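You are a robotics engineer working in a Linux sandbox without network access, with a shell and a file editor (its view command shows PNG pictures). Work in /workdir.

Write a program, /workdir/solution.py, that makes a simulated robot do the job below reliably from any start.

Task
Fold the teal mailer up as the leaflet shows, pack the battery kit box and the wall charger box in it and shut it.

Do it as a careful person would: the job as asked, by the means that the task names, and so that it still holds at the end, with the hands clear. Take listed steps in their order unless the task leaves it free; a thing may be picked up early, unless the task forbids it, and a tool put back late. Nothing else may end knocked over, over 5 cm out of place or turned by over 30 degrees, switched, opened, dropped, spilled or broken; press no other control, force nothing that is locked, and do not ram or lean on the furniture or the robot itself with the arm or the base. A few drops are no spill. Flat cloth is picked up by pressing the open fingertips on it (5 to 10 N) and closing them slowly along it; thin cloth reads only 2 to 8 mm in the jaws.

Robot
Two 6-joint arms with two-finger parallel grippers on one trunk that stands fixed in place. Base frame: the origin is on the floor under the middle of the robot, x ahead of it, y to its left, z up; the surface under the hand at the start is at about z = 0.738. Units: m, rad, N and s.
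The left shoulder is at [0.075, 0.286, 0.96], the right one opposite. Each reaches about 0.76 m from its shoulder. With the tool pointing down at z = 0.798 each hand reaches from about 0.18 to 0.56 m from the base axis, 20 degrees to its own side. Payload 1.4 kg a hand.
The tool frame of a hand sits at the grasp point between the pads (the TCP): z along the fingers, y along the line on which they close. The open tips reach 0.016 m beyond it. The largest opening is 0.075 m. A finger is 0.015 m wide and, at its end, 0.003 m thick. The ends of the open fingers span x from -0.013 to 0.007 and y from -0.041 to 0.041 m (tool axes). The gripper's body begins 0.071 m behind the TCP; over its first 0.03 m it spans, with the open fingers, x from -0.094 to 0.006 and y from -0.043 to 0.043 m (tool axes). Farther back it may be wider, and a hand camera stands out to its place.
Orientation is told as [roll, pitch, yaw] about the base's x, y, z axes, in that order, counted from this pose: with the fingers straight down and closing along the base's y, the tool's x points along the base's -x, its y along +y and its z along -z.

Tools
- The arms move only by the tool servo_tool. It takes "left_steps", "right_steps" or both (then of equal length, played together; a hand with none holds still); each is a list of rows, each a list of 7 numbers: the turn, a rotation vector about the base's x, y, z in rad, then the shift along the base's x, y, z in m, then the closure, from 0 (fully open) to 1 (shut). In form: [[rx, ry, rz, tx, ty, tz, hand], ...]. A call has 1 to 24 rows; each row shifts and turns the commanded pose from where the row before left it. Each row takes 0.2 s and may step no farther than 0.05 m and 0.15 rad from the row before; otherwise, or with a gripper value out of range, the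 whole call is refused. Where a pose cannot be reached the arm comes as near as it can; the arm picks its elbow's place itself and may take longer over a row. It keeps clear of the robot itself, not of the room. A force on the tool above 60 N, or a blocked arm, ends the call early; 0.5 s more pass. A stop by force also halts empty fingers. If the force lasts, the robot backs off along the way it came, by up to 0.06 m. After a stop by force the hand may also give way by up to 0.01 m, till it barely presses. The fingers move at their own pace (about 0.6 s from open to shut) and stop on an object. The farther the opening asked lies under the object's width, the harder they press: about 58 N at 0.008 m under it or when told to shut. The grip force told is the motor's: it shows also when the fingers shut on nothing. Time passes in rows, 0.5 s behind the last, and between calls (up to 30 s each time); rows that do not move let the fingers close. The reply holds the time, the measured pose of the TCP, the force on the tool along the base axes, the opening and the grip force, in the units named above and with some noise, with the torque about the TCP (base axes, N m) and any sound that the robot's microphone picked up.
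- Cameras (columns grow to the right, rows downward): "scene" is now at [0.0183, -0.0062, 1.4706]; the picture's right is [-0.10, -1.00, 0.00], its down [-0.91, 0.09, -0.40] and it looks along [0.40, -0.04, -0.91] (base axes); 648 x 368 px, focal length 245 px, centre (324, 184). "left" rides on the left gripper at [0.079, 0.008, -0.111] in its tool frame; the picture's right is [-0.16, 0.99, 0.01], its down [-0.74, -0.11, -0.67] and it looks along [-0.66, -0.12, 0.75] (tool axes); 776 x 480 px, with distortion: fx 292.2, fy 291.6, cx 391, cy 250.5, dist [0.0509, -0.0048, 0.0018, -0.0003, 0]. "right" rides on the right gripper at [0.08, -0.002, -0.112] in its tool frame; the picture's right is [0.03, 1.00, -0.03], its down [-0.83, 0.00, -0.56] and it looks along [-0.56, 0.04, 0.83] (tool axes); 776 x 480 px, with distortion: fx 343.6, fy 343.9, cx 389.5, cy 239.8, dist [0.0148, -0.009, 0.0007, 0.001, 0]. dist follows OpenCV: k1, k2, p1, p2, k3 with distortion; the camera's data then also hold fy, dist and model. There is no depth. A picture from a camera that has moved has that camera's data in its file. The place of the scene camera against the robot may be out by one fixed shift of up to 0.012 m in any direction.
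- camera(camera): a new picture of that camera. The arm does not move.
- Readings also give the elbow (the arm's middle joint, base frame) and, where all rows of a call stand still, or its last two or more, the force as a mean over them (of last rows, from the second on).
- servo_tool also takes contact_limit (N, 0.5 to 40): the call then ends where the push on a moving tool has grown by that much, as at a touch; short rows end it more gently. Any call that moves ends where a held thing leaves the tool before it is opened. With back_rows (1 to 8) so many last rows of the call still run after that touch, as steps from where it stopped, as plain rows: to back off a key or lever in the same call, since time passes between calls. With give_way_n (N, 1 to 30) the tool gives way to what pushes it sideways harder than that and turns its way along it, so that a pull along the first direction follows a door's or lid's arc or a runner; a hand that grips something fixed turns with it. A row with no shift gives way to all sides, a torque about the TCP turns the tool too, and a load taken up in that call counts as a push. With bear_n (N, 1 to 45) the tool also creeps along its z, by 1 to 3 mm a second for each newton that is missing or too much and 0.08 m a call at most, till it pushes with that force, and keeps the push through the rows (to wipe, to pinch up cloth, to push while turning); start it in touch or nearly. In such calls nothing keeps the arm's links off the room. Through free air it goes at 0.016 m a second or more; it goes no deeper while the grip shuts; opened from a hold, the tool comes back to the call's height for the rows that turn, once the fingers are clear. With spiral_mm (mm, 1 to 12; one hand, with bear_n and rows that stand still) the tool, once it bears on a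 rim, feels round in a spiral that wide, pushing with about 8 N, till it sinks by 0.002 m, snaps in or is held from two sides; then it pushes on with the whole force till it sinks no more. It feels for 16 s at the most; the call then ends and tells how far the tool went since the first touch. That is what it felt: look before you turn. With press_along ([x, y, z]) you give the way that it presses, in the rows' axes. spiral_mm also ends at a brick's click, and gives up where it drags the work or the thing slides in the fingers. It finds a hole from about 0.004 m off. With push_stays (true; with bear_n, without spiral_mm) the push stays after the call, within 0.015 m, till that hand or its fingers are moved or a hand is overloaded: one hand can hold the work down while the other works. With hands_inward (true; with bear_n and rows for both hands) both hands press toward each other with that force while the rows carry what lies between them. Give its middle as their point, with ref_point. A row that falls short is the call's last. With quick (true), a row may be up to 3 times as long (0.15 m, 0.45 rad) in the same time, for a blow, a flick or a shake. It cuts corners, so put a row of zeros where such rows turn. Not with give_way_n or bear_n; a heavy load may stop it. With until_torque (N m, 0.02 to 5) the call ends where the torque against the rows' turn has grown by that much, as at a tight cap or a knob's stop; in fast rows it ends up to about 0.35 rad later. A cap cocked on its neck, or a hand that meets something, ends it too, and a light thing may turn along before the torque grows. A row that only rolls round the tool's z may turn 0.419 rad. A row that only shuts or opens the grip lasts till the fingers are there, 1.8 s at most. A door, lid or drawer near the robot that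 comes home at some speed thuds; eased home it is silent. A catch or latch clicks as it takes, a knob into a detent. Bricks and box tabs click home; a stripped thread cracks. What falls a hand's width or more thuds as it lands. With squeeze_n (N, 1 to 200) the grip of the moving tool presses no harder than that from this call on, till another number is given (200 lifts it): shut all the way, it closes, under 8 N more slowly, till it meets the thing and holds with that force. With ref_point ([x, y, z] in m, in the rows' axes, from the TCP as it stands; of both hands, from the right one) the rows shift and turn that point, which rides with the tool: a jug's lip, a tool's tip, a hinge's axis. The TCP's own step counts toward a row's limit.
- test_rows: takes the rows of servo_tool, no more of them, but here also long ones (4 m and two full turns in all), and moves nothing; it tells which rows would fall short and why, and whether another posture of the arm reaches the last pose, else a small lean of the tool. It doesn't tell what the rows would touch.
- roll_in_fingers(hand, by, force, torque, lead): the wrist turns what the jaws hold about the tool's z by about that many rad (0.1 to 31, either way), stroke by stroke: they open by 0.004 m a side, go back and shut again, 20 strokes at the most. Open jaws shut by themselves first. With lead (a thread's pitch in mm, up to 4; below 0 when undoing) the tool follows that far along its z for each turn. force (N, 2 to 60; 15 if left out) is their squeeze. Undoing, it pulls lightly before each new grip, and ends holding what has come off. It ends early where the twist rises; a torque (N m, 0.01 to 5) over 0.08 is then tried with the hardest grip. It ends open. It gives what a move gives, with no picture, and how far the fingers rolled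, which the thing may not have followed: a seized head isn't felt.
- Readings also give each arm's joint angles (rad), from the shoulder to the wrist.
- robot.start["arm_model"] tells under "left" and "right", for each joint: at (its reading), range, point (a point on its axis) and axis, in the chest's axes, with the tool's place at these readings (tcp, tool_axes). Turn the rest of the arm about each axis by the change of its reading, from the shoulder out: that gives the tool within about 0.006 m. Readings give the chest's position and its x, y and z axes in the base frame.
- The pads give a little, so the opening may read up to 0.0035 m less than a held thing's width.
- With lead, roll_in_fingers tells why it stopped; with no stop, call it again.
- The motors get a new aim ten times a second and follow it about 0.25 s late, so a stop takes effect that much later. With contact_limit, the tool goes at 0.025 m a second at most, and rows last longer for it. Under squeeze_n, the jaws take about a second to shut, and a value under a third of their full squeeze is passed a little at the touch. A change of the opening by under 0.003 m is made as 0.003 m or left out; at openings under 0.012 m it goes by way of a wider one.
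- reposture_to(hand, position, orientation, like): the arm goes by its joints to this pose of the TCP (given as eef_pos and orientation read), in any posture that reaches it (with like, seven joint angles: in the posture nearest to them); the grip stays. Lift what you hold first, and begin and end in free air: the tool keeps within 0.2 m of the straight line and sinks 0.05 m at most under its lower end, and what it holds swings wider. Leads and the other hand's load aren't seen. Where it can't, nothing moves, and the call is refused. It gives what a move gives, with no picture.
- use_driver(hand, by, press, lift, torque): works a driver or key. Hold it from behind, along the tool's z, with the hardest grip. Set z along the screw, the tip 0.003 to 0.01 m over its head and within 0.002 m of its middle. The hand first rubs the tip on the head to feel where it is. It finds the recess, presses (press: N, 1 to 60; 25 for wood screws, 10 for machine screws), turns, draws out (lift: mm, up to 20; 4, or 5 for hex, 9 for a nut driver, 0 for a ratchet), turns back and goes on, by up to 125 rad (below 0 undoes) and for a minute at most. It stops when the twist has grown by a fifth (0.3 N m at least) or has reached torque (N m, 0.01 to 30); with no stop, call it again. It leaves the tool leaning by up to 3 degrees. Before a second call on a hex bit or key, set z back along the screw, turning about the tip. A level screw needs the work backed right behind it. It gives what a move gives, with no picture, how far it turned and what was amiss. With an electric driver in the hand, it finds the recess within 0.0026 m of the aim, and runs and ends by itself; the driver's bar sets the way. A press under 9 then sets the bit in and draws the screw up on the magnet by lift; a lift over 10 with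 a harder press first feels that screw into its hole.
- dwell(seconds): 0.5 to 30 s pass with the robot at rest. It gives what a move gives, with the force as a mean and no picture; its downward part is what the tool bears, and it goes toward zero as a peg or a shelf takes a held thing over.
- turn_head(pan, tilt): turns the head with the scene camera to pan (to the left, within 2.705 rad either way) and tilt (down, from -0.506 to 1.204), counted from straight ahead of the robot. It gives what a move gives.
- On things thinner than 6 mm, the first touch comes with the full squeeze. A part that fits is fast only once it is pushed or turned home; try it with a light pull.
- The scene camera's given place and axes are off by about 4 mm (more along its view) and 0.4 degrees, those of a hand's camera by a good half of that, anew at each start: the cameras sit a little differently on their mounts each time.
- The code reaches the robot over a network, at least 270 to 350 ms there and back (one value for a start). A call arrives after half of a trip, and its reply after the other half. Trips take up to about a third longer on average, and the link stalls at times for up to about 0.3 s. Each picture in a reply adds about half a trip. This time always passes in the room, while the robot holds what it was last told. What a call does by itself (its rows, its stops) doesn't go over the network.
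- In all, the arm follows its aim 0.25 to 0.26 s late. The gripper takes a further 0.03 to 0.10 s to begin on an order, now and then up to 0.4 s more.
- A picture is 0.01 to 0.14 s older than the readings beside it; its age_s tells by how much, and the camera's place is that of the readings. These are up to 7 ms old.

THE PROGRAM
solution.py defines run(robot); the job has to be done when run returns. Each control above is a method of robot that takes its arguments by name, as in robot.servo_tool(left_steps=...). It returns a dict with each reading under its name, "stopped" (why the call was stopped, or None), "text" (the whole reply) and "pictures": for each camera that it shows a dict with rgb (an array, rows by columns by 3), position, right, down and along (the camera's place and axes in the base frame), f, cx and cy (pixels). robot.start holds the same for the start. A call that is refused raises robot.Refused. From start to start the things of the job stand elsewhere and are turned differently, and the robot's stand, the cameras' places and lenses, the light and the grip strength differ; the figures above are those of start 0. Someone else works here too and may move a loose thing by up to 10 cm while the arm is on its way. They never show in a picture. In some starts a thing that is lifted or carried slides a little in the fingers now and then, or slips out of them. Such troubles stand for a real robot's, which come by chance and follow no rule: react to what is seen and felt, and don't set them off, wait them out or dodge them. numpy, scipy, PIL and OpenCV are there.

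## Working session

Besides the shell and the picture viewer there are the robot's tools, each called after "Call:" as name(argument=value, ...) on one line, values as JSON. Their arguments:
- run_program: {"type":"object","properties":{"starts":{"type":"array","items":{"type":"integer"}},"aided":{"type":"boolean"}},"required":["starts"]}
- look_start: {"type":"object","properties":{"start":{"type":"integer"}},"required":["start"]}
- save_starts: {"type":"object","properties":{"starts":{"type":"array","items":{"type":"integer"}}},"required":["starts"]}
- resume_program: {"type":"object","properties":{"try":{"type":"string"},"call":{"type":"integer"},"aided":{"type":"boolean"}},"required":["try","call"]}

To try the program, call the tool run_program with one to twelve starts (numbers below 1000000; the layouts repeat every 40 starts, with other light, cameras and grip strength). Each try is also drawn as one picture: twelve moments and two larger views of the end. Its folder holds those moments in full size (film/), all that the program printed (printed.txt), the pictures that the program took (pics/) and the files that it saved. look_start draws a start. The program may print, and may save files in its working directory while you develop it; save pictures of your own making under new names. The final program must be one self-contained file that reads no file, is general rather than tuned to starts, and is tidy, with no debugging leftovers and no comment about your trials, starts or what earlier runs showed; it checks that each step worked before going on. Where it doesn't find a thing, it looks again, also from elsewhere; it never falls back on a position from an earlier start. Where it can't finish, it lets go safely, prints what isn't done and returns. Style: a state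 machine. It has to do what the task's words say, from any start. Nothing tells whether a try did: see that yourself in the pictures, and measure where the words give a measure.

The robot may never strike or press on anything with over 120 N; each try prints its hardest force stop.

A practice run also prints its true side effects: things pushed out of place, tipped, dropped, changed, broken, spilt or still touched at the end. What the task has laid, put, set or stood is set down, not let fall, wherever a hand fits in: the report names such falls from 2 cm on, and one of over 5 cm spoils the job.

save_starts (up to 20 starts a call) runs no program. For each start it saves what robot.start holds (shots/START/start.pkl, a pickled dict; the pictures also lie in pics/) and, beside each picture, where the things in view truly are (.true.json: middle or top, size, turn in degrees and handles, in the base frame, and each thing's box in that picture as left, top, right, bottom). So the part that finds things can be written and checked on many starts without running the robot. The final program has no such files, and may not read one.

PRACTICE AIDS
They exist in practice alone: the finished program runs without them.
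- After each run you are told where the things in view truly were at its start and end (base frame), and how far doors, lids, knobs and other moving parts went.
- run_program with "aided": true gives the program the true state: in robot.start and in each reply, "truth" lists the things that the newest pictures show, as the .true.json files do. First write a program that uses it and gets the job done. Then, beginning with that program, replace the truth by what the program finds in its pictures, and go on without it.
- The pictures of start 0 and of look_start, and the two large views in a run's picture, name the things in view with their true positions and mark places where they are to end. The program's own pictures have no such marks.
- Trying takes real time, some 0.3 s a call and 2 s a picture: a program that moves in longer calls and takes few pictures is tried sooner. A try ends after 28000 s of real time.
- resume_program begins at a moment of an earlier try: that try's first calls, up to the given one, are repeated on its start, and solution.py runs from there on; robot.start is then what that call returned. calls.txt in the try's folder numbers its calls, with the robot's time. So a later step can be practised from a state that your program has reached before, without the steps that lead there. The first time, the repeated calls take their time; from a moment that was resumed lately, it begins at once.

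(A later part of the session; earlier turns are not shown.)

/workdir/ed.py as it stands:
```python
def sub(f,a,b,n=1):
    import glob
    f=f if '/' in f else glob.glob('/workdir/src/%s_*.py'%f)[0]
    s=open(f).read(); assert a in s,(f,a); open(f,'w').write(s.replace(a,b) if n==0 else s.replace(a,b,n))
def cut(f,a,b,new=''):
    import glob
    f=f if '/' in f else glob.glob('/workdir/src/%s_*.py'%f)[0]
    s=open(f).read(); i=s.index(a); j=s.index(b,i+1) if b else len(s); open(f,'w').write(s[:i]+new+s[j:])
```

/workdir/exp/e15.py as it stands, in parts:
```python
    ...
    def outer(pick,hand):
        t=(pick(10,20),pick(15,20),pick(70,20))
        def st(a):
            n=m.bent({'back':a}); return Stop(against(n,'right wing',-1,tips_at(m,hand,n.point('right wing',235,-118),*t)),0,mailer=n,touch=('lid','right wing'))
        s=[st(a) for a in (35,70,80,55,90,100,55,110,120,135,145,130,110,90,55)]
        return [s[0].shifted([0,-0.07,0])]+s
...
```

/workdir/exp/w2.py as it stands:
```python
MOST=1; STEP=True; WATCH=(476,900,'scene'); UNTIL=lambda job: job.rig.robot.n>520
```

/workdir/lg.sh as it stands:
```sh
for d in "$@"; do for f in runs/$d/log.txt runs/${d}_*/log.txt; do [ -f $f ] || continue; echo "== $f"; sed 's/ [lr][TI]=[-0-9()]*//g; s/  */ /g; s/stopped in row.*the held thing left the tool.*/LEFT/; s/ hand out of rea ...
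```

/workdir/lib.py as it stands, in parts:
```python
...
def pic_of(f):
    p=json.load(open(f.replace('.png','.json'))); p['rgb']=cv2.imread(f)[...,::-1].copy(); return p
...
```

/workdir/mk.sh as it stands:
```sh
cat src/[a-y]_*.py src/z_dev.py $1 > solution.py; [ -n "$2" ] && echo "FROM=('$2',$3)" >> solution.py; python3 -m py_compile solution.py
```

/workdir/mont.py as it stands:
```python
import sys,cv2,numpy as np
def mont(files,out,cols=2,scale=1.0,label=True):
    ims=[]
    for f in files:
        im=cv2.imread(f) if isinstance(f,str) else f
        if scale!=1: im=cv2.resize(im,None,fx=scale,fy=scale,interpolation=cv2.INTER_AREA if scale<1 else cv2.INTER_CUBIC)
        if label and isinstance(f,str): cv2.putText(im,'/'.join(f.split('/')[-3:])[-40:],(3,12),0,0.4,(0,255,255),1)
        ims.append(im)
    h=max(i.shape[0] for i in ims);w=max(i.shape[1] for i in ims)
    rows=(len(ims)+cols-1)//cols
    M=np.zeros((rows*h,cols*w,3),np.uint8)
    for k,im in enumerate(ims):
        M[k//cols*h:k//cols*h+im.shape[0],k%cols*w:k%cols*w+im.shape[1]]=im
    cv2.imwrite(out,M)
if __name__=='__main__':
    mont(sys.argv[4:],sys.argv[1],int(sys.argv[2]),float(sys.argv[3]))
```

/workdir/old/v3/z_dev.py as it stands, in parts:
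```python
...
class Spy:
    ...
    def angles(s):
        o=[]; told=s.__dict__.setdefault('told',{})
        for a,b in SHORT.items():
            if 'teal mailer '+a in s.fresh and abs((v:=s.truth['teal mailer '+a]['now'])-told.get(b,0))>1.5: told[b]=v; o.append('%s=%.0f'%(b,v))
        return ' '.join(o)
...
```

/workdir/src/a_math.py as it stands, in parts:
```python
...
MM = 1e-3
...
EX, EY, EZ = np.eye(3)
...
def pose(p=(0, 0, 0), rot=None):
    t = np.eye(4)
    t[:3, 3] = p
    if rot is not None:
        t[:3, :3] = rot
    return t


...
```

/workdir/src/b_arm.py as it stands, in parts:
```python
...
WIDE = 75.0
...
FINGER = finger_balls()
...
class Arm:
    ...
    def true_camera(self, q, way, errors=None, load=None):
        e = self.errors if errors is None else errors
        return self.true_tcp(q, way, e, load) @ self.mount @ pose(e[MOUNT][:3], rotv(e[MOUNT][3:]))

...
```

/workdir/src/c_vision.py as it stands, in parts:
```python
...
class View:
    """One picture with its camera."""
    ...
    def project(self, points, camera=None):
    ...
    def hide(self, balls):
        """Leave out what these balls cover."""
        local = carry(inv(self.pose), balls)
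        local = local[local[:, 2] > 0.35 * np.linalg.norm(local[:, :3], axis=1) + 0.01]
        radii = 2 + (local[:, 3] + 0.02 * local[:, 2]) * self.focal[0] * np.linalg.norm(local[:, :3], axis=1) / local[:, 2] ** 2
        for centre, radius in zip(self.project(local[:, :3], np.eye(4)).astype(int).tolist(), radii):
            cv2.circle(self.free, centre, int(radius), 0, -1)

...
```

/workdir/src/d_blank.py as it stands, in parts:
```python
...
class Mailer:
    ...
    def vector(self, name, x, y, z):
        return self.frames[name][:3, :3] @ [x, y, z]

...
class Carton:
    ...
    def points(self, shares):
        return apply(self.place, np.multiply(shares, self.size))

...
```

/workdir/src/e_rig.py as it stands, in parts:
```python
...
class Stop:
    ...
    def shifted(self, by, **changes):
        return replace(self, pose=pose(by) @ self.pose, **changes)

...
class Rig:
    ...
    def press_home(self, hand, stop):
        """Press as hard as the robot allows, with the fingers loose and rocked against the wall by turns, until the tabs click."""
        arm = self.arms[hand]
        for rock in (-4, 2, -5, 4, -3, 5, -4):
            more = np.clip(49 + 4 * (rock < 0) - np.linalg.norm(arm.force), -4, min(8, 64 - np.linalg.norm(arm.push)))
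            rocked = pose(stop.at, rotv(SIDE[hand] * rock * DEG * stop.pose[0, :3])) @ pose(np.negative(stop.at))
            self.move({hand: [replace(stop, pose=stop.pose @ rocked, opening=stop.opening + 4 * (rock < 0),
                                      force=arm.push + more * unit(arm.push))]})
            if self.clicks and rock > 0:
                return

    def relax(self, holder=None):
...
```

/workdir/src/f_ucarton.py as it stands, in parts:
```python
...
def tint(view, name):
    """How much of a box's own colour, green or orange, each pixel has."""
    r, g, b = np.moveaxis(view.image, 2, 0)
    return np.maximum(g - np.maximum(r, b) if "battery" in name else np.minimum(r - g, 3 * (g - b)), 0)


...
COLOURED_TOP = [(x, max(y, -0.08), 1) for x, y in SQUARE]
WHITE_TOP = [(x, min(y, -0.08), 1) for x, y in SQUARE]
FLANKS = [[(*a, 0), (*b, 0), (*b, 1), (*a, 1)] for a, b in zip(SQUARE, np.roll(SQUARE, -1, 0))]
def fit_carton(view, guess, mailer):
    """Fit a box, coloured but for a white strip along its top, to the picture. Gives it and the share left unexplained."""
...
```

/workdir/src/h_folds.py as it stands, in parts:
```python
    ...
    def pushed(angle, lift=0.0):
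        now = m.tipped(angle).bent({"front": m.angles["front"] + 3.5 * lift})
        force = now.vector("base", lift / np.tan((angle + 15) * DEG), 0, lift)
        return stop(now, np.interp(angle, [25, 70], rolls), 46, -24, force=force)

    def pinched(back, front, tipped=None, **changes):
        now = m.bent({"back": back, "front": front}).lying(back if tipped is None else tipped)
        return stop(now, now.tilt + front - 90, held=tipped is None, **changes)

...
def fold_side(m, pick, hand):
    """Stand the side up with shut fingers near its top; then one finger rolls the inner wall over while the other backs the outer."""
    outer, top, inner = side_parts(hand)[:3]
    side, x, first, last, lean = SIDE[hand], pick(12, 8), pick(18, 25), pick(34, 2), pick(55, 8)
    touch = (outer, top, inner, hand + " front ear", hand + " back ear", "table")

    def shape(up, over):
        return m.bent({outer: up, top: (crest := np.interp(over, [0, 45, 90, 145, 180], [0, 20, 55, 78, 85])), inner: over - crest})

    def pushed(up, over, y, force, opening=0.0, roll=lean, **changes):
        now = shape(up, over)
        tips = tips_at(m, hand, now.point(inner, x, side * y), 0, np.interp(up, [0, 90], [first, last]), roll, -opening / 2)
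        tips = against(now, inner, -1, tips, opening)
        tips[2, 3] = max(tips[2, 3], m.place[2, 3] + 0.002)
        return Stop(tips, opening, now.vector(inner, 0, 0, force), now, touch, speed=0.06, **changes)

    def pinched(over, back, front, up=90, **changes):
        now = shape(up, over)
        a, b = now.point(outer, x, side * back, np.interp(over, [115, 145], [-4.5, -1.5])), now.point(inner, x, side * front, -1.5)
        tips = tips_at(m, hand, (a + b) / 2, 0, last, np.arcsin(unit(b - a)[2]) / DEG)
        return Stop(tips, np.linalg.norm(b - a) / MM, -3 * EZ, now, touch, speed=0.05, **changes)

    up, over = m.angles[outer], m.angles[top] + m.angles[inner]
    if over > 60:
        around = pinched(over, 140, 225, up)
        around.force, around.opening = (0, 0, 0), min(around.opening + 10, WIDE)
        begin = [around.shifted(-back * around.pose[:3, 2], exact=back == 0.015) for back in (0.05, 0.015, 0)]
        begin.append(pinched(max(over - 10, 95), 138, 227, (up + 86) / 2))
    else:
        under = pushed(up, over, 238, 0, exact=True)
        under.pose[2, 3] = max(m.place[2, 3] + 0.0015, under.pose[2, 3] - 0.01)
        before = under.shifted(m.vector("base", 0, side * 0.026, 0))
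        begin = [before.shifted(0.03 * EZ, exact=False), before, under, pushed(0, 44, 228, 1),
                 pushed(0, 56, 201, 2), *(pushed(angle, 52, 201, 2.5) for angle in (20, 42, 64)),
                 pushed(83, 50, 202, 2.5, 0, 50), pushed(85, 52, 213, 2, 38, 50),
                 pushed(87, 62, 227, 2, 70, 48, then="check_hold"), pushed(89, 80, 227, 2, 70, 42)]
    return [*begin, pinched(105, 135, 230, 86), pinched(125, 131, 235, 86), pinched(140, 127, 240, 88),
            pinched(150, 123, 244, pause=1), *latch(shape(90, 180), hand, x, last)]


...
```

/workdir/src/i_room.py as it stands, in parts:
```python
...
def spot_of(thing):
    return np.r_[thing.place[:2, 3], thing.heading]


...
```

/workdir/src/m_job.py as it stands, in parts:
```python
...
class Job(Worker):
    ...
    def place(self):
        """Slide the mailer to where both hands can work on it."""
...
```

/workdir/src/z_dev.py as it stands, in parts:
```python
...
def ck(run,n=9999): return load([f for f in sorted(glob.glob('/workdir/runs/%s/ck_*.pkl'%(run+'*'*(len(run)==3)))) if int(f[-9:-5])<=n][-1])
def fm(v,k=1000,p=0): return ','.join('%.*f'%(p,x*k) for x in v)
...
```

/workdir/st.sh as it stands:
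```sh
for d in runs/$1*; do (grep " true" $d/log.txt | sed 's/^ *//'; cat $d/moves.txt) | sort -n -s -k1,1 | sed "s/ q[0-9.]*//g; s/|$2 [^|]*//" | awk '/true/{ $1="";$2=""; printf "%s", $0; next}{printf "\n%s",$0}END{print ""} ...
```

```bash
cd /workdir && sh st.sh 136 x | cut -c1-250 | head -40; grep -A8 "^46[5-9]\|^47[0-8]" runs/135_start47/moves.txt | head -14 | cut -c1-200
```

```text
468 |l -18,35,2 e-3.9,1.0,-1.8 F2,1,21 p0,0,-18 w0.0
470 |l -18,35,2 e-3.9,1.0,-1.8 F1,0,22 p0,0,-18 w0.0 |r 6,-261,8 e-5.4,-1.0,-2.9 F-3,-1,1 p0,0,0 w0.0
474 |l -18,35,2 e-3.9,1.0,-1.8 F1,0,22 p0,0,-18 w0.0 |r 10,-234,13 e-1.9,-0.5,2.0 F-0,-0,2 p0,0,0 w0.0
477 |l -15,35,3 e-1.1,0.9,-0.9 F-0,0,22 p0,-1,-18 w0.0 |r 11,-74,106 e-1.1,22.7,32.0 F-6,-3,8 p-0,1,-2 w69.7  lI=87 rFE=90 rBE=90 rO=90 rT=26 rI=71
480 |l -14,36,3 e2.4,0.1,1.7 F-0,2,15 p0,0,-10 w0.0 |r -34,-137,189 e1.4,-0.4,8.3 F2,2,-0 p0,0,0 w74.8  @502,136,750/0 lI=87 rI=36
483 |l -40,62,115 e0.7,-1.0,-0.1 F-0,-1,-2 p0,0,0 w0.0  @502,136,750/0 lI=87 rI=36
468 |l -18,35,2 e-3.7,1.0,-1.8 F1,2,20 p0,0,-18 w0.0 q2.12
470 |l -18,35,2 e-3.7,1.0,-1.8 F2,1,23 p0,0,-18 w0.0 q2.12 |r 9,-260,11 e-2.2,-0.4,-0.3 F-1,-1,1 p0,0,0 w0.0 q2.11
474 |l -18,35,2 e-3.7,1.0,-1.8 F1,1,20 p0,0,-18 w0.0 q2.12 |r 9,-235,11 e-3.3,-1.2,-0.1 F0,-1,1 p0,0,0 w0.0 q2.11
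478 |l -15,36,2 e-1.7,1.5,-1.7 F0,1,20 p0,-1,-18 w0.0 q2.11 |r 14,-75,109 e1.5,21.8,34.2 F-6,-4,10 p-0,1,-2 w69.7 q2.11
480 |l -13,36,3 e4.3,-0.5,2.5 F0,1,17 p0,0,-10 w0.0 q2.11 |r -31,-135,187 e2.5,2.7,5.2 F2,2,-0 p0,0,0 w74.8 q2.35
482 |l -36,62,115 e4.2,-1.4,0.2 F0,-1,-1 p0,0,0 w0.0 q2.05
494 |l -17,34,3 e-3.4,0.0,-1.3 F1,1,21 p0,0,-18 w0.0 q2.12
496 |l -17,34,2 e-3.4,0.0,-1.4 F-0,1,22 p0,0,-18 w0.0 q2.12 |r 10,-189,99 e-2.2,-0.3,-0.6 F0,-0,1 p0,0,0 w0.0 q2.15
500 |l -17,35,2 e-3.4,0.1,-1.4 F0,-1,21 p0,0,-18 w0.0 q2.12 |r 12,-161,99 e-0.2,1.0,-1.1 F-3,-1,2 p0,0,0 w0.0 q2.11
505 |l -16,34,2 e-2.6,0.1,-1.4 F1,-0,20 p0,-1,-18 w0.0 q2.11 |r 6,-76,108 e-5.8,20.9,33.6 F-5,-3,9 p-0,1,-2 w68.9 q2.07
507 |l -15,36,3 e3.5,0.4,2.3 F1,1,15 p0,0,-10 w0.0 q2.11 |r -36,-137,189 e3.3,1.2,5.3 F1,2,1 p0,0,0 w75.0 q2.27
509 |l -39,63,115 e2.5,-1.7,0.7 F0,-1,-1 p0,0,0 w0.0 q2.06
```

```bash
cd /workdir && echo "MOST=1; STEP=True; WATCH=(474,900,'scene'); UNTIL=lambda job: job.rig.robot.n>470" > exp/w2.py; sh mk.sh exp/w2.py 135_start47 465
```

```text
(no output)
```

Call:
resume_program(try="135_start47", call=465, aided=true)

```text
start 47: the program ran to its end; ended at 1163 s after 27 calls; force stops 0; side effects: post box is still touched; post box right inner is still touched; picture: runs/137_start47/film.png
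truly, at the start (base frame, m): teal mailer middle [0.438, 0.148, 0.75], turned -71.0 degrees; battery kit box middle [0.616, -0.101, 0.757], turned 77.0 degrees; teal mailer inside top [0.442, 0.149, 0.751], turned -71.0 degrees; wall charger box middle [0.403, -0.141, 0.761], turned -179.0 degrees; teal mailer left front ear middle [0.3, 0.243, 0.75], turned to -0.0 degrees (shut 90.0, open 0.0); teal mailer front wall middle [0.343, 0.115, 0.75], turned to 0.0 degrees (shut 90.0, open 0.0); teal mailer left outer wall middle [0.392, 0.283, 0.75], turned to 0.0 degrees (shut 90.0, open 0.0); teal mailer left wall top middle [0.38, 0.319, 0.75], turned to 0.0 degrees (shut 90.0, open 0.0); teal mailer right front ear middle [0.387, -0.012, 0.75], turned to -0.0 degrees (shut 90.0, open 0.0); teal mailer left inner wall middle [0.368, 0.354, 0.75], turned to 0.0 degrees (shut 90.0, open 0.0); teal mailer left back ear middle [0.489, 0.308, 0.75], turned to 0.0 degrees (shut 90.0, open 0.0); teal mailer back wall middle [0.534, 0.181, 0.75], turned to -0.0 degrees (shut 90.0, open 0.0); teal mailer right inner wall middle [0.509, -0.059, 0.75], turned to 0.0 degrees (shut 90.0, open 0.0); camera module middle [0.485, -0.263, 0.765], turned -91.0 degrees; teal mailer right wall top middle [0.497, -0.023, 0.75], turned to 0.0 degrees (shut 90.0, open 0.0); teal mailer right outer wall middle [0.484, 0.012, 0.75], turned to 0.0 degrees (shut 90.0, open 0.0)
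truly, at the end (base frame, m): teal mailer middle [0.436, 0.136, 0.75], turned -90.0 degrees; battery kit box middle [0.302, -0.235, 0.757], turned -60.0 degrees; teal mailer inside top [0.44, 0.136, 0.751], turned -90.0 degrees; wall charger box middle [0.398, -0.32, 0.761], turned 91.0 degrees; teal mailer right inner wall middle [0.437, 0.064, 0.832], turned to 62.2 degrees (shut 90.0, open 0.0); teal mailer right wall top middle [0.437, 0.029, 0.822], turned to 16.2 degrees (shut 90.0, open 0.0); teal mailer left inner wall middle [0.436, 0.238, 0.785], turned to 86.9 degrees (shut 90.0, open 0.0); teal mailer front wall middle [0.368, 0.136, 0.784], turned to 87.9 degrees (shut 90.0, open 0.0); teal mailer left outer wall middle [0.436, 0.245, 0.785], turned to 89.6 degrees (shut 90.0, open 0.0); teal mailer right lid wing middle [0.511, 0.014, 0.885], turned to 1.3 degrees (shut 90.0, open 0.0); teal mailer left wall top middle [0.436, 0.241, 0.819], turned to 92.5 degrees (shut 90.0, open 0.0); teal mailer right outer wall middle [0.437, 0.028, 0.785], turned to 90.4 degrees (shut 90.0, open 0.0); teal mailer right back ear middle [0.474, 0.032, 0.784], turned to 90.0 degrees (shut 90.0, open 0.0); teal mailer right front ear middle [0.399, 0.031, 0.784], turned to 90.2 degrees (shut 90.0, open 0.0); teal mailer back wall middle [0.504, 0.137, 0.785], turned to 87.8 degrees (shut 90.0, open 0.0); teal mailer lid middle [0.511, 0.137, 0.884], turned to -2.4 degrees (shut 90.0, open 0.0)
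truly, parts that move: teal mailer left front ear turns from 90 (shut) to 0 (open) degrees: -0 at the start, -0 to 89.6 on the way, 89.6 at the end; teal mailer front wall turns from 90 (shut) to 0 (open) degrees: 0 at the start, 0 to 87.9 on the way, 87.9 at the end; teal mailer left outer wall turns from 90 (shut) to 0 (open) degrees: 0 at the start, 0 to 89.6 on the way, 89.6 at the end; teal mailer left wall top turns from 90 (shut) to 0 (open) degrees: 0 at the start, 0 to 92.5 on the way, 92.5 at the end; teal mailer right front ear turns from 90 (shut) to 0 (open) degrees: -0 at the start, -0 to 90.2 on the way, 90.2 at the end; teal mailer left inner wall turns from 90 (shut) to 0 (open) degrees: 0 at the start, 0 to 86.9 on the way, 86.9 at the end; teal mailer left back ear turns from 90 (shut) to 0 (open) degrees: 0 at the start, 0 to 89.6 on the way, 89.6 at the end; teal mailer back wall turns from 90 (shut) to 0 (open) degrees: -0 at the start, -0 to 87.8 on the way, 87.8 at the end
```

```bash
cd /workdir && sh st.sh 137 l | cut -c1-250 | head -40; grep "^41[5-9]\|^42[0-3]" runs/135_start47/moves.txt | head -14 | cut -c1-200; ls runs/137_start47/pics | tr '\n' ' '
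```

```text
470 |r 11,-261,9 e-0.6,-1.1,-1.6 F0,-1,2 p0,0,0 w0.0
473 |r 10,-231,14 e-2.3,2.4,2.8 F-0,-0,2 p0,0,0 w0.0
477 |r 12,-218,32 e-0.1,2.1,4.3 F0,-1,-2 p0,1,1 w0.0  @500,134,750/-1 lI=87 rO=4 rT=4 rI=35
479 |r 10,-196,18 e-1.6,0.5,3.2 F-3,-3,2 p0,2,1 w0.0  @500,134,750/-1 lI=87 rO=4 rT=6 rI=42
481 |r 12,-185,45 e-0.3,2.2,1.7 F2,-2,-2 p0,2,1 w0.0  @500,134,750/-1 lI=87 rO=24 rT=6 rI=41
483 |r 11,-163,70 e-0.7,2.1,0.5 F3,-1,-1 p0,2,-0 w0.0  @500,134,750/-1 lI=87 rBE=85 rO=45 rT=6 rI=41
485 |r 8,-134,83 e-4.3,0.8,-3.4 F1,-0,-2 p-0,2,-1 w0.0  @500,134,750/-1 lI=87 rFE=88 rBE=87 rO=68 rT=6 rI=39
487 |r 10,-106,87 e-2.2,-0.1,-4.1 F1,-1,-2 p0,2,-2 w0.0  lI=87 rFE=89 rBE=89 rO=88 rT=6 rI=37
489 |r 12,-92,101 e-0.3,13.8,17.9 F-3,-1,7 p-0,1,-1 w37.8  lI=87 rFE=90 rBE=90 rO=90 rT=7 rI=43
491 |r 13,-77,109 e1.2,20.1,34.6 F-5,-5,9 p-0,1,-2 w69.1  lI=87 rFE=90 rBE=90 rO=90 rT=16 rI=62
416 |l 4,264,2 e-1.1,-0.7,0.4 F-2,-3,2 p0,0,0 w0.0 q1.15 |r -19,-37,3 e-4.2,-2.3,-1.5 F-2,1,23 p0,0,-18 w0.0 q1.45
419 |l 4,238,1 e-0.7,-0.8,-0.7 F3,3,-2 p0,0,0 w0.0 q1.32 |r -19,-37,3 e-3.9,-1.9,-1.2 F-3,-1,23 p0,0,-18 w0.0 q1.45
422 |l -1,102,70 e-6.1,5.1,-4.6 F-2,4,3 p-0,-1,-2 w69.7 q2.42 |r -18,-38,3 e-3.3,-2.8,-0.9 F-1,-1,22 p0,1,-18 w0.0 q1.46
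522_scene.json 522_scene.png 524_scene.json 524_scene.png 535_scene.json 535_scene.png 537_scene.json 537_scene.png 539_scene.json 539_scene.png 541_scene.json 541_scene.png 543_scene.json 543_scene.png 545_scene.json 545_scene.png 547_scene.json 547_scene.png 549_scene.json 549_scene.png 
```

```bash
cd /workdir && cat > tmp/e1.py <<'EOF'
from ed import *
cut('h','''    up, over = m.angles[outer], m.angles[top] + m.angles[inner]
    if over > 60:''','''    return [*begin, pinched(105''','''    def rolling(up, over):
        return [pushed(up, over, 227, 0, 70, 50), pushed((up + 87) / 2, over + 12, 227, 1.2, 70, 50),
                pushed(87, max(62, over + 15), 227, 2, 70, 48, then="check_hold"), pushed(89, max(80, over + 18), 227, 2, 70, 42)]

    up, over = m.angles[outer], m.angles[top] + m.angles[inner]
    if over > 85:
        around = pinched(over, 140, 225, up)
        around.force, around.opening = (0, 0, 0), min(around.opening + 10, WIDE)
        begin = [around.shifted(-back * around.pose[:3, 2], exact=back == 0.015) for back in (0.05, 0.015, 0)]
        begin.append(pinched(max(over - 10, 95), 138, 227, (up + 86) / 2))
    elif up >= 32:
        begin = rolling(up, over)
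        begin[:0] = [begin[0].shifted(m.vector(inner, 0, 0, -back), exact=back < 0.02) for back in (0.035, 0.012)]
    else:
        under = pushed(up, over, 238, 0, exact=True)
        under.pose[2, 3] = max(m.place[2, 3] + 0.0015, under.pose[2, 3] - 0.01)
        before = under.shifted(m.vector("base", 0, side * 0.026, 0))
        begin = [before.shifted(0.03 * EZ, exact=False), before, under, pushed(0, 44, 228, 1),
                 pushed(0, 56, 201, 2), *(pushed(angle, 52, 201, 2.5) for angle in (20, 42, 64)),
                 pushed(84, 49, 202, 2.5, 0, 50), pushed(62, 42, 202, 1), pushed(38, 33, 204, 0), *rolling(40, 34)]
''')
sub('h','''    """Stand the side up with shut fingers near its top; then one finger rolls the inner wall over while the other backs the outer."""''',
'''    """Crease the outer wall with shut fingers near its top and let it spring back, so that the fingers are free to open.

    Then one finger rolls the inner wall over while the other backs the outer."""''')
EOF
python3 - < tmp/e1.py && echo "MOST=1; STEP=True; WATCH=(474,512,'scene'); UNTIL=lambda job: job.rig.robot.n>470" > exp/w2.py; sh mk.sh exp/w2.py 135_start47 465
```

```text
(no output)
```

Call:
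resume_program(try="135_start47", call=465, aided=true)

```text
start 47: the program ran to its end; ended at 1222 s after 62 calls; force stops 0; side effects: none; picture: runs/138_start47/film.png
truly, at the start (base frame, m): teal mailer middle [0.438, 0.148, 0.75], turned -71.0 degrees; battery kit box middle [0.616, -0.101, 0.757], turned 77.0 degrees; teal mailer inside top [0.442, 0.149, 0.751], turned -71.0 degrees; wall charger box middle [0.403, -0.141, 0.761], turned -179.0 degrees; teal mailer left front ear middle [0.3, 0.243, 0.75], turned to -0.0 degrees (shut 90.0, open 0.0); teal mailer front wall middle [0.343, 0.115, 0.75], turned to 0.0 degrees (shut 90.0, open 0.0); teal mailer left outer wall middle [0.392, 0.283, 0.75], turned to 0.0 degrees (shut 90.0, open 0.0); teal mailer left wall top middle [0.38, 0.319, 0.75], turned to 0.0 degrees (shut 90.0, open 0.0); teal mailer right front ear middle [0.387, -0.012, 0.75], turned to -0.0 degrees (shut 90.0, open 0.0); teal mailer left inner wall middle [0.368, 0.354, 0.75], turned to 0.0 degrees (shut 90.0, open 0.0); teal mailer left back ear middle [0.489, 0.308, 0.75], turned to 0.0 degrees (shut 90.0, open 0.0); teal mailer back wall middle [0.534, 0.181, 0.75], turned to -0.0 degrees (shut 90.0, open 0.0); teal mailer right inner wall middle [0.509, -0.059, 0.75], turned to 0.0 degrees (shut 90.0, open 0.0); camera module middle [0.485, -0.263, 0.765], turned -91.0 degrees; teal mailer right wall top middle [0.497, -0.023, 0.75], turned to 0.0 degrees (shut 90.0, open 0.0); teal mailer right outer wall middle [0.484, 0.012, 0.75], turned to 0.0 degrees (shut 90.0, open 0.0)
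truly, at the end (base frame, m): teal mailer middle [0.434, 0.134, 0.75], turned -90.0 degrees; battery kit box middle [0.302, -0.235, 0.757], turned -60.0 degrees; teal mailer inside top [0.438, 0.134, 0.751], turned -90.0 degrees; wall charger box middle [0.398, -0.32, 0.761], turned 91.0 degrees; teal mailer left lid wing middle [0.505, 0.257, 0.885], turned to 1.4 degrees (shut 90.0, open 0.0); teal mailer right lid wing middle [0.504, 0.011, 0.885], turned to 1.3 degrees (shut 90.0, open 0.0); teal mailer tuck flap middle [0.51, 0.134, 0.979], turned to -0.0 degrees (shut 90.0, open 0.0); teal mailer left wall top middle [0.435, 0.239, 0.819], turned to 92.5 degrees (shut 90.0, open 0.0); teal mailer right wall top middle [0.434, 0.029, 0.819], turned to 93.2 degrees (shut 90.0, open 0.0); teal mailer lid middle [0.505, 0.134, 0.884], turned to -2.3 degrees (shut 90.0, open 0.0); teal mailer left outer wall middle [0.435, 0.242, 0.785], turned to 89.6 degrees (shut 90.0, open 0.0); teal mailer left inner wall middle [0.435, 0.235, 0.785], turned to 86.9 degrees (shut 90.0, open 0.0); teal mailer left front ear middle [0.398, 0.239, 0.783], turned to 89.6 degrees (shut 90.0, open 0.0); teal mailer right outer wall middle [0.434, 0.025, 0.785], turned to 89.6 degrees (shut 90.0, open 0.0); teal mailer left back ear middle [0.472, 0.239, 0.783], turned to 89.6 degrees (shut 90.0, open 0.0); teal mailer right inner wall middle [0.434, 0.033, 0.785], turned to 86.2 degrees (shut 90.0, open 0.0)
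truly, parts that move: teal mailer left front ear turns from 90 (shut) to 0 (open) degrees: -0 at the start, -0 to 89.6 on the way, 89.6 at the end; teal mailer front wall turns from 90 (shut) to 0 (open) degrees: 0 at the start, 0 to 89.3 on the way, 89.3 at the end; teal mailer left outer wall turns from 90 (shut) to 0 (open) degrees: 0 at the start, 0 to 89.6 on the way, 89.6 at the end; teal mailer left wall top turns from 90 (shut) to 0 (open) degrees: 0 at the start, 0 to 92.5 on the way, 92.5 at the end; teal mailer right front ear turns from 90 (shut) to 0 (open) degrees: -0 at the start, -0 to 90 on the way, 89.6 at the end; teal mailer left inner wall turns from 90 (shut) to 0 (open) degrees: 0 at the start, 0 to 86.9 on the way, 86.9 at the end; teal mailer left back ear turns from 90 (shut) to 0 (open) degrees: 0 at the start, 0 to 89.6 on the way, 89.6 at the end; teal mailer back wall turns from 90 (shut) to 0 (open) degrees: -0 at the start, -0 to 89.3 on the way, 89.3 at the end
```

```bash
cd /workdir && sh st.sh 138 l | sed 's/ lI=87//; s/@[^ ]*//' | cut -c1-200 | head -50; sh lg.sh 138_start47 | cut -c1-200
```

```text
470 |r 10,-261,9 e-2.0,-1.1,-1.8 F-2,-1,1 p0,0,0 w0.0
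474 |r 10,-234,12 e-2.5,-0.1,1.0 F0,-0,1 p0,0,0 w0.0   rT=3 rI=31
479 |r 12,-219,31 e-0.5,1.3,3.8 F0,-1,-2 p0,1,1 w0.0   rO=4 rT=4 rI=35
481 |r 11,-196,17 e-0.9,0.4,2.9 F-3,-3,2 p0,2,1 w0.0   rO=4 rT=6 rI=42
483 |r 12,-184,45 e0.3,2.5,1.3 F3,-1,-2 p0,2,1 w0.0   rO=23 rT=6 rI=42
485 |r 12,-162,71 e-0.3,2.8,1.6 F4,-1,-2 p0,2,-0 w0.0   rBE=85 rO=45 rT=7 rI=42
487 |r 8,-132,85 e-3.8,3.3,-1.2 F3,-0,0 p-0,2,-1 w0.0   rFE=88 rBE=88 rO=69 rT=6 rI=40
489 |r 8,-103,88 e-4.5,1.3,-3.5 F0,-1,-1 p-0,2,-2 w0.0  rFE=90 rBE=90 rO=89 rT=6 rI=38
491 |r 14,-143,85 e2.1,-1.3,-1.0 F0,-1,1 p0,1,-0 w0.0  rBE=87 rO=63 rT=4 rI=34
493 |r 15,-180,63 e2.7,-2.4,-1.9 F-3,-1,2 p0,0,0 w0.0   rBE=84 rO=42 rT=3 rI=31
495 |r 11,-204,61 e-0.6,-0.4,-2.7 F2,1,-2 p0,0,0 w69.5   rBE=84 rO=42 rT=3 rI=31
497 |r 10,-148,85 e-2.2,4.2,1.6 F-1,-1,-2 p-0,1,-0 w69.5   rFE=88 rBE=88 rO=70 rT=4 rI=34
499 |r 11,-96,74 e-0.9,1.3,-0.3 F-3,-3,2 p-0,1,-2 w69.5  rFE=90 rBE=90 rO=90 rI=51
501 |r 11,-91,59 e-1.3,-2.3,-3.5 F-3,-3,4 p0,0,-2 w69.5   rFE=90 rBE=90 rO=90 rT=16 rI=72
503 |r 11,-96,40 e-1.5,-7.8,-5.8 F-2,-4,3 p0,0,-3 w66.8   rFE=90 rBE=90 rO=90 rT=17 rI=102
505 |r 11,-92,29 e-0.7,-4.0,-5.5 F-1,-2,2 p0,0,-3 w56.9   rFE=90 rBE=90 rO=89 rT=15 rI=120
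508 |r 12,-90,19 e-0.3,-2.0,-5.2 F-0,1,1 p0,0,-3 w45.8   rFE=90 rBE=90 rO=89 rI=133
510 |r 10,-92,14 e-1.6,-2.3,-2.9 F-1,-3,3 p0,0,-3 w40.1   rFE=90 rBE=90 rO=90 rI=138
512 |r 12,-102,12 e-0.4,3.0,0.2 F-3,-3,2 p0,-0,-3 w19.1
513 |r 13,-107,12 e0.6,-2.1,-0.3 F-3,-4,5 p0,-0,-3 w8.6
514 |r 14,-113,5 e2.0,-5.2,-1.3 F-9,-1,40 p6,0,-40 w12.6
515 |r 16,-109,4 e3.8,-5.9,-1.9 F-7,6,43 p7,-0,-48 w15.5
516 |r 17,-114,4 e4.3,-4.1,-2.4 F-13,-5,51 p8,-0,-53 w15.1
518 |r 14,-107,95 e2.3,-1.6,0.4 F0,-1,-1 p0,0,0 w44.3
== runs/138_start47/log.txt

resumed /workdir/runs/135_start47/ck_0465_.pkl
465 PLAN fold_side r[12,17,34,54]M3@18 l[-14,34,38,25,4] B3@23
 475 true @500,134,750/-1
 480 true @500,134,750/-1 rO=4
 482 true @500,134,750/-1 rO=4
 484 true @500,134,750/-1 rO=23
 486 true @500,134,750/-1 rBE=85 rO=45
 488 true @500,134,750/-1 rFE=88 rBE=88 rO=69
 490 true rFE=90 rBE=90 rO=89
 492 true rBE=87 rO=63
 494 true @500,134,750/-1 rBE=84 rO=42
 496 true @500,134,750/-1 rBE=84 rO=42
 498 true @500,134,750/-1 rFE=88 rBE=88 rO=70
 500 true rFE=90 rBE=90 rO=90
 502 true @500,134,750/-1 rFE=90 rBE=90 rO=90
 504 true @500,134,750/-1 rFE=90 rBE=90 rO=90
 506 true @500,134,750/-1 rFE=90 rBE=90 rO=89
 [507] LEFT
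 509 true @500,133,750/-2 rFE=90 rBE=90 rO=89
 511 true @500,133,750/-2 rFE=90 rBE=90 rO=90
 [514] heard: click, click > 0.74 rO=90
END clear 527 real 156 cpu 7
```

```bash
cd /workdir; for s in 43 46 59 79 60; do echo == $s; grep -n "p[-0-9]*,[-0-9]*,-[3-6][0-9] w1" runs/135_start$s/moves.txt | cut -d: -f2 | sed 's/ q[0-9.]*//g' | awk -F'|' '{for(i=2;i<=NF;i++) if ($i ~ /w1[0-9]/) print $1, $i}' | cut -c1-100; grep "click\|force on" runs/135_start$s/log.txt | cut -c1-130; done; sh lg.sh 135_start53 | head -n 14 | cut -c1-200; sed -n '/def reach_carton/,/raise Moved/p' src/m_job.py; cat src/f_ucarton.py
```

```text
== 43
416  l 10,110,8 e-5.3,2.8,1.8 F-8,-0,45 p6,-0,-40 w13.2 
417  l 12,105,7 e-2.5,2.3,1.7 F-10,-5,44 p7,-0,-47 w16.5 
418  l 19,102,13 e3.5,-7.5,6.9 F-15,4,54 p8,-0,-51 w10.6 
446  r 11,-109,3 e2.1,-1.5,-3.3 F-5,1,38 p6,-0,-40 w12.8
447  r 13,-104,4 e3.6,-1.1,-2.0 F-6,6,40 p7,-0,-48 w16.3
448  r 14,-109,4 e4.7,0.8,-2.4 F-12,-4,52 p8,-0,-56 w15.0
   [417] heard: click, click
   [418] stopped in row 5 (left hand): the force on the tool passed its limit at 66 N (the readings are from after the 
In state sides: stopped in row 5 (left hand): the force on the tool passed its limit at 66 N (the readings are from after the stop
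   [445] heard: click, click
== 46
368  l 10,109,5 e2.5,1.0,-1.4 F-7,-1,35 p6,0,-40 w12.7 
369  l 12,103,5 e4.1,0.4,-0.4 F-1,-6,38 p7,0,-48 w16.4 
371  l 20,106,16 e12.7,-3.4,9.3 F-3,-0,10 p8,-0,-56 w12.7 
460  r 15,-109,7 e2.5,-2.0,0.7 F-6,-1,40 p6,-0,-40 w13.3
461  r 15,-103,7 e2.2,-0.7,1.0 F-6,5,44 p7,0,-48 w16.8
462  r 15,-109,7 e2.9,0.6,0.7 F-14,-6,51 p8,0,-52 w14.8
   [368] heard: click, click
   [371] stopped in row 4 (left hand): the force on the tool passed its limit at 61 N (the readings are from after the 
In state sides: stopped in row 4 (left hand): the force on the tool passed its limit at 61 N (the readings are from after the stop
   [460] heard: click, click
== 59
546  l 7,109,6 e-3.3,1.2,-0.1 F-7,2,42 p6,-0,-40 w13.9 
547  l 9,104,7 e-1.5,0.8,1.3 F-8,-1,45 p7,-0,-48 w16.8 
548  l 7,110,6 e-3.5,0.3,-0.7 F-15,5,53 p8,-0,-52 w15.5 
549  l 9,103,7 e-1.6,1.7,1.0 F-9,-2,45 p7,-0,-49 w16.3 
550  l 8,110,6 e-2.7,-2.4,-0.9 F-14,6,53 p8,-0,-52 w15.1 
551  l 10,104,4 e-1.1,-0.1,-1.7 F-8,-4,44 p7,-0,-50 w16.7 
552  l 9,111,4 e-2.4,-2.6,-3.1 F-13,4,52 p8,-0,-54 w15.3 
591  r 10,-102,-1 e-2.4,6.0,-6.7 F-7,4,36 p6,-0,-40 w12.8
592  r 12,-95,2 e0.0,7.3,-4.3 F-2,12,38 p7,0,-48 w15.8
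593  r 10,-99,-1 e-2.2,10.4,-7.5 F-13,1,50 p8,-0,-56 w13.9
   [551] heard: click, click
   [591] heard: click, click
== 79
402  l 17,107,6 e8.6,-1.0,-0.5 F-8,0,38 p6,-0,-40 w12.5 
403  l 18,103,5 e9.4,0.7,-0.9 F-6,-3,38 p7,-0,-48 w15.2 
404  l 16,107,4 e7.6,-2.8,-2.7 F-12,1,49 p8,-0,-56 w13.3 
471  r 16,-111,4 e3.0,-3.2,-2.3 F-6,0,38 p6,-0,-40 w13.3
472  r 15,-105,4 e2.8,-2.4,-2.1 F-5,7,41 p7,-0,-48 w16.4
473  r 16,-111,4 e3.0,-0.6,-2.6 F-12,-4,52 p8,-0,-55 w14.0
   [402] heard: click, click
   [471] heard: click, click
== 60
457  l 16,105,5 e2.4,-2.1,-1.0 F-7,2,42 p6,-0,-40 w12.6 
458  l 17,100,6 e3.5,-2.3,0.5 F-2,-6,41 p7,-0,-48 w16.6 
459  l 16,106,5 e2.7,-3.8,-1.1 F-13,3,54 p8,-0,-55 w14.4 
   [457] heard: click, click
== runs/135_start53/log.txt

 box b 404,-152 66 
 box w 502,-147 -177 
!! clear: the battery kit box has been moved > 0.94 > 0.96
!! clear: the battery kit box has been moved > 0.94 > 0.95
!! clear: the battery kit box has been moved > 0.94 > 0.96
!! clear: the battery kit box has been moved > 0.94 > 0.95
!! clear: the battery kit box has been moved > 0.94 > 0.96
!! clear: the battery kit box has been moved > 0.94 > 0.96
END clear 158 real 274 cpu 41
    def reach_carton(self, hand, name, motion):
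        """Bring the hand over a box and look at it from there; gives the path for where the box truly lies."""
        for _ in range(3):
            guess = self.things[name]
            path, = self.plan({hand: partial(motion, guess)}, tries=1)
            self.approach([path])
            found, misfit = fit_carton(self.rig.look(hand), guess, self.mailer)
            if misfit > 0.3:
                break
            self.things[name] = found = found.facing(guess.heading)
            if np.linalg.norm((spot_of(found) - spot_of(guess))[:2]) < 0.012 and np.cos(found.heading - guess.heading) > 0.98:
                return self.plan({hand: partial(motion, found)}, tries=1)[0]
        raise Moved(f"the {name} has been moved")


# ---------------------------------------------------------------- finding the two boxes

def tint(view, name):
    """How much of a box's own colour, green or orange, each pixel has."""
    r, g, b = np.moveaxis(view.image, 2, 0)
    return np.maximum(g - np.maximum(r, b) if "battery" in name else np.minimum(r - g, 3 * (g - b)), 0)


SQUARE = np.array([(-0.5, -0.5), (0.5, -0.5), (0.5, 0.5), (-0.5, 0.5)])
COLOURED_TOP = [(x, max(y, -0.08), 1) for x, y in SQUARE]
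WHITE_TOP = [(x, min(y, -0.08), 1) for x, y in SQUARE]
FLANKS = [[(*a, 0), (*b, 0), (*b, 1), (*a, 1)] for a, b in zip(SQUARE, np.roll(SQUARE, -1, 0))]


def fit_carton(view, guess, mailer):
    """Fit a box, coloured but for a white strip along its top, to the picture. Gives it and the share left unexplained."""
    frame = view.project(replace(guess, size=guess.size + [0.05, 0.05, 0]).points(FLANKS)).reshape(-1, 2)
    low, high = np.clip([frame.min(0), frame.max(0)], 0, view.size - 1)
    stride = max(1, np.sqrt(np.prod(high - low) / 2500))
    uv = np.stack(np.meshgrid(*map(np.arange, low, high + 1, [stride] * 2)), -1).reshape(-1, 2)
    spots = view.on_level(uv, guess.place[2, 3] + guess.size[2])
    uv = uv[view.shows(uv) & (mailer.hits(view.pose[:3, 3], spots).min(0) > 0)]
    if len(uv) < 100:
        return guess, 1.0
    colour, light = (sample(image, uv[None])[0] for image in (tint(view, guess.name), view.light))
    strong = colour > 0.22 * (light + 20)
    if strong.sum() < 25:
        return guess, 1.0
    level = np.percentile(colour[strong], 60)
    colour = np.clip((colour / level - 0.1) / 0.75, 0, 1)
    bright = np.clip((light / np.percentile(light, 60) - 1.04) / 0.15, 0, 1) * (1 - colour)

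    def carton(x):
        return Carton(guess.name, flat_pose(*x[:2], guess.place[2, 3], x[2]), x[3:])

    def misfit(x):
        corners = view.project(carton(x).points([COLOURED_TOP, WHITE_TOP, *FLANKS]))
        inward = unit(np.roll(corners, -1, 1) - corners)[..., ::-1] * [1, -1]
        facing = dot(inward[:, 0], corners[:, 2] - corners[:, 0]) > 0
        inside = np.clip(0.5 + (inward @ uv.T - dot(inward, corners)[..., None]) / (1.5 + 0.7 * stride), 0, 1)
        top, white, *flanks = np.maximum(inside[:, :2] + inside[:, 2:] - 1, 0).prod(1) * facing[:, None]
        flank = sum(flanks)
        shade = np.clip(flank @ (colour - top) / (flank @ flank + 1), 0.2, 1)
        return np.r_[colour - top - shade * flank, 0.5 * (bright - white * (white @ bright) / (white @ white + 1)),
                     (x[3:] / guess.size - 1) / [0.05, 0.05, 0.03]]

    starts = [np.r_[guess.points([0, y, 0])[:2], guess.heading + turn, guess.size]
              for y, turn in ((0, 0), (-0.2, 0), (0, np.pi), (0.2, np.pi))]
    best = min((least_squares(misfit, x, x_scale=[1, 1, 20, 1, 1, 1], ftol=1e-3, max_nfev=25) for x in starts),
               key=lambda fit: fit.cost)
    return carton(best.x), (best.fun[:len(uv)] ** 2).sum() / (colour @ colour)


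def search_carton(view, name, mailer, table):
    """All that the picture shows in full of what may be the box of this name, each with its misfit."""
    size = np.array(CARTONS[name])
    mask = (tint(view, name) > 0.22 * (view.light + 20)).astype(np.uint8) * view.free
    found = []
    for blob in cv2.findContours(cv2.morphologyEx(mask, cv2.MORPH_CLOSE, np.ones((5, 5))), cv2.RETR_EXTERNAL,
                                 cv2.CHAIN_APPROX_SIMPLE)[0]:
        (x, y), sides, turn = cv2.minAreaRect(view.on_level(blob, table + size[2])[:, :2].astype(np.float32))
        steep = unit(view.pose[:3, 3] - [x, y, table])[2] > 0.57
        if steep and 0.25 < np.prod(sides) / np.prod(size[:2]) < 2.5 and 0.1 < x < 0.85 and abs(y) < 0.7:
            guess = Carton(name, flat_pose(x, y, table, (turn + 90 * (sides[0] < sides[1])) * DEG), size)
            carton, misfit = fit_carton(view, guess, mailer)
            misfit += 2 * (np.log(carton.size / size) ** 2).sum()
            top = carton.points([(x, y, 1) for x in np.linspace(-0.5, 0.5, 5) for y in (-0.5, 0, 0.5)])
            shown = view.shows(view.project(top)) & (mailer.hits(view.pose[:3, 3], top).min(0) > 0)
            if misfit < 0.4 and shown.mean() > 0.7:
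                found.append((misfit + 1 - shown.mean(), carton))
    return found
```

```bash
cd /workdir && cat > tmp/e1.py <<'EOF'
from ed import *
sub('e','''        for rock in (-4, 2, -5, 4, -3, 5, -4):
            more =''','''        for rock in (-4, 2, -5, 4, -3, 5, -4):
            if self.clicks >= 2:
                return
            more =''')
sub('e','''            if self.clicks and rock > 0:
                return
''','')
sub('e','until the tabs click.','until both tabs click.')
EOF
python3 - < tmp/e1.py; ls runs/135_start53/ck_* | head -4; ls runs/135_start53/pics | grep png | sed -n 14,26p | tr '\n' ' '; sed -n 1,14p runs/135_start53/log.txt | cut -c1-160; sed -n 36,48p runs/135_start53/calls.txt | cut -c1-80; cat lib.py | cut -c1-200
```

```text
runs/135_start53/ck_0039_.pkl
runs/135_start53/ck_0042_.pkl
runs/135_start53/ck_0058_.pkl
runs/135_start53/ck_0062_.pkl
033_right.png 036_right.png 038_right.png 041_right.png 044_right.png 046_right.png 049_right.png 054_right.png 061_left.png 062_right.png 063_scene.png 068_left.png 069_right.png   box b 404,-152 66 
  box w 502,-147 -177 
cal [0.3 0.4 0.3 0.5 0.4 0.4 0.4 0.2] [0.4 0.4 0.4 0.2 0.5 0.3 0.4 0.3]
In state clear: the battery kit box has been moved
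 49 saw 0.94   0s
 55 saw 0.96   0s
In state clear: the battery kit box has been moved
 69 saw 0.94   0s
 75 saw 0.95   0s
In state clear: the battery kit box has been moved
 89 saw 0.94   0s
 95 saw 0.96   0s
In state clear: the battery kit box has been moved
 109 saw 0.94   0s
36 75.0 s camera
37 79.7 s servo_tool
38 80.0 s camera
39 84.5 s servo_tool
40 97.1 s servo_tool
41 100.9 s servo_tool
42 101.2 s camera
43 102.9 s servo_tool
44 105.0 s servo_tool
45 106.5 s servo_tool
46 108.9 s servo_tool
47 109.2 s camera
48 109.6 s camera
import glob
for _f in sorted(glob.glob('/workdir/src/[a-z]_*.py')): exec(compile(open(_f).read(),_f,'exec'))
from mont import mont
import json
def pic_of(f):
    p=json.load(open(f.replace('.png','.json'))); p['rgb']=cv2.imread(f)[...,::-1].copy(); return p
import sys
class Fix:
    def __init__(s,v): s.v=list(v); s.values=[]
    def __call__(s,a,b): return s.v.pop(0)
```

```bash
cd /workdir && cat > tmp/x.py <<'EOF'
from lib import *
job=ck('135_start53',42)
arm=job.arms['right']
view=View('right',pic_of('runs/135_start53/pics/054_right.png'))
view.pose=arm.true_camera(arm.q,arm.way)
balls=arm.balls(arm.q,arm.width/MM); view.hide(np.vstack([balls[:2*len(FINGER)+25],balls[-6:]]))
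g=job.things['battery kit box']
f,mis=fit_carton(view,g,job.mailer)
print(fm(spot_of(g)),fm(g.size),fm(spot_of(f)),fm(f.size),mis)
im=view.rgb[...,::-1].copy()
for c,col in ((g,(0,0,255)),(f,(255,0,0))):
    for poly in view.project(c.points([COLOURED_TOP,WHITE_TOP,*FLANKS])): cv2.polylines(im,[poly.astype(np.int32)],True,col,1)
t=np.clip(tint(view,'battery')/(view.light+20)*400,0,255).astype(np.uint8)
cv2.imwrite('tmp/o.png',np.hstack([im,cv2.cvtColor(t,cv2.COLOR_GRAY2BGR)]))
EOF
python3 - < tmp/x.py
```

```text
404,-152,1145 102,50,18 403,-150,1152 100,51,18 0.3407419451464277
```

View /workdir/tmp/o.png

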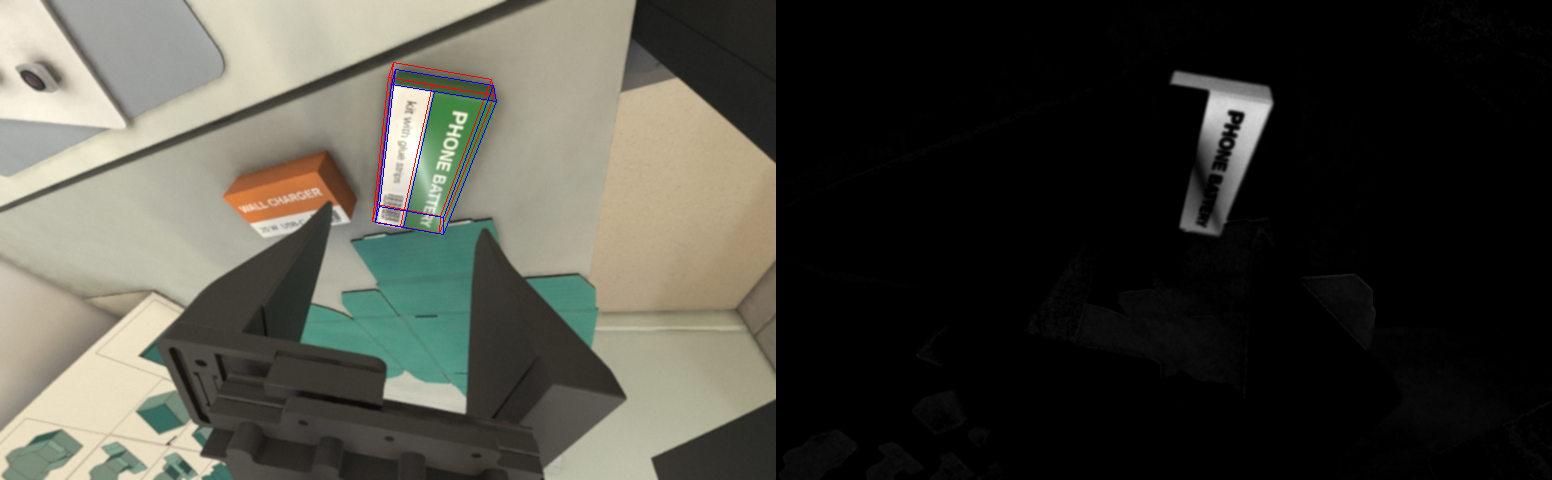

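```bash
cd /workdir && cat > tmp/e1.py <<'EOF'
from ed import *
sub('m','if misfit > 0.3:','if misfit > 0.55:')
EOF
python3 - < tmp/e1.py; sh lg.sh 135_start66 | sed -n 2,40p | cut -c1-180; for s in 43 46 47 59 60 79; do sh lg.sh 135_start$s | grep crease_front | cut -c1-150; done
```

```text
 box b 319,-102 170 
 box w 492,-212 53 
!! clear: the wall charger box has been moved > 0.94
 box w 567,-179 52 was 492,-212 53 > 0.95
110 PLAN drag l[30,5] r[30,5] > 0.95 @407,112/7.4
127 PLAN drag l[30,5] r[30,5] > 0.95 @404,113/6.5
143 PLAN lift_front r[64,107,18] l[105,73,91,10,15] > 0.95 B=-0
162 PLAN drag l[30,5] r[30,5] > 0.95
180 PLAN drag l[30,5] r[30,5] > 0.95 @401,111/6.4
198 PLAN lift_ear r[-94,11] l[-12,35,45,26,12] > 0.96 rFE=20
216 PLAN drag l[30,5] r[30,5] > 0.96 @398,115/4.9
233 PLAN lift_front r[109,14] l[105,50,60,-5,6] > 0.96 tilt7.8 B=8
251 PLAN raise_front r[55,77,27,-22,-6] l[107,65,72,7,12] > 0.90 @416,115/5.6 F=38 B=26
269 PLAN drag r[45,15,62] > 0.90 @415,75/1.6 F=43
284 PLAN raise_back l[202,131,6,35,63,181,121,10,10,73] r[5,0,60,25,-21] > 0.95 B=42
297 PLAN crease_back r[185,124,12,26,72,32,28,67,134,82,-11,-12,32] l[0,200,85,35] 12s > 0.91 B=79 lBE=-2(-11) rBE=-0(-11)
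315 PLAN crease_back r[186,123,11,16,67,20,16,69,134,82,-6,-5,23]M3@6 l[0,200,87,36] > 0.92 B=84 lBE=-4(-12) rBE=-1(-12)
334 PLAN crease_front r[-33,95,27,-23,-21] l[23,126,94,40,-7] > 0.93 F=54 rBE=-2(-12)
351 PLAN crease_front r[-33,93,27,-23,-21] l[21,126,100,39,-8] > 0.93 F=56 rBE=-3(-12)
364 PLAN crease_front l[-33,97,26,-22,-24] r[23,125,79,39,-3] > 0.93 F=56 rBE=-5(-12)
379 PLAN crease_front l[-33,91,28,-21,-25] r[17,126,87,40,-7] > 0.93 F=56
391 PLAN crease_front r[-32,94,25,-22,-21] l[22,126,98,40,-14] > 0.94 F=58
404 PLAN crease_front r[-33,93,27,-22,-20] l[21,125,102,39,-8] > 0.87 F=59
Not done: crease front did not work, so the mailer is not folded, packed and shut.
END done 424 real 1009 cpu 130
273 PLAN crease_front r[-34,91,25,-22,-20] l[20,125,105,38,-6] > 0.84 F=85 rFE=0(-3)
218 PLAN crease_front r[-35,94,28,-27,-19] l[9,125,92,39,0] > 0.85 F=85 lFE=-5 rFE=-5
230 PLAN crease_front r[-34,96,27,-23,-21] l[18,126,97,39,-15] > 0.88 @447,132/2.9 F=82
262 PLAN crease_front r[-33,92,28,-22,-21] l[15,126,94,38,-9]
387 PLAN crease_front r[-33,93,27,-22,-21] l[12,126,94,38,-2] > 0.82 F=85 lFE=-5 lBE=-3(-11) rFE=-2 rBE=-3(-11)
264 PLAN crease_front r[-34,94,27,-23,-21] l[20,129,92,41,-20] B3@8 > 0.81 F=86 lFE=-11 lBE=-10 rFE=-6(-11)
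259 PLAN crease_front r[-35,95,28,-21,-20] l[9,124,94,38,-3]M3@0 > 0.87 F=85
```

```bash
cd /workdir && echo "MOST=1; STEP=True; WATCH=(338,900,'scene'); UNTIL=lambda job: job.rig.robot.n>340" > exp/w2.py; sh mk.sh exp/w2.py 135_start66 334
```

```text
(no output)
```

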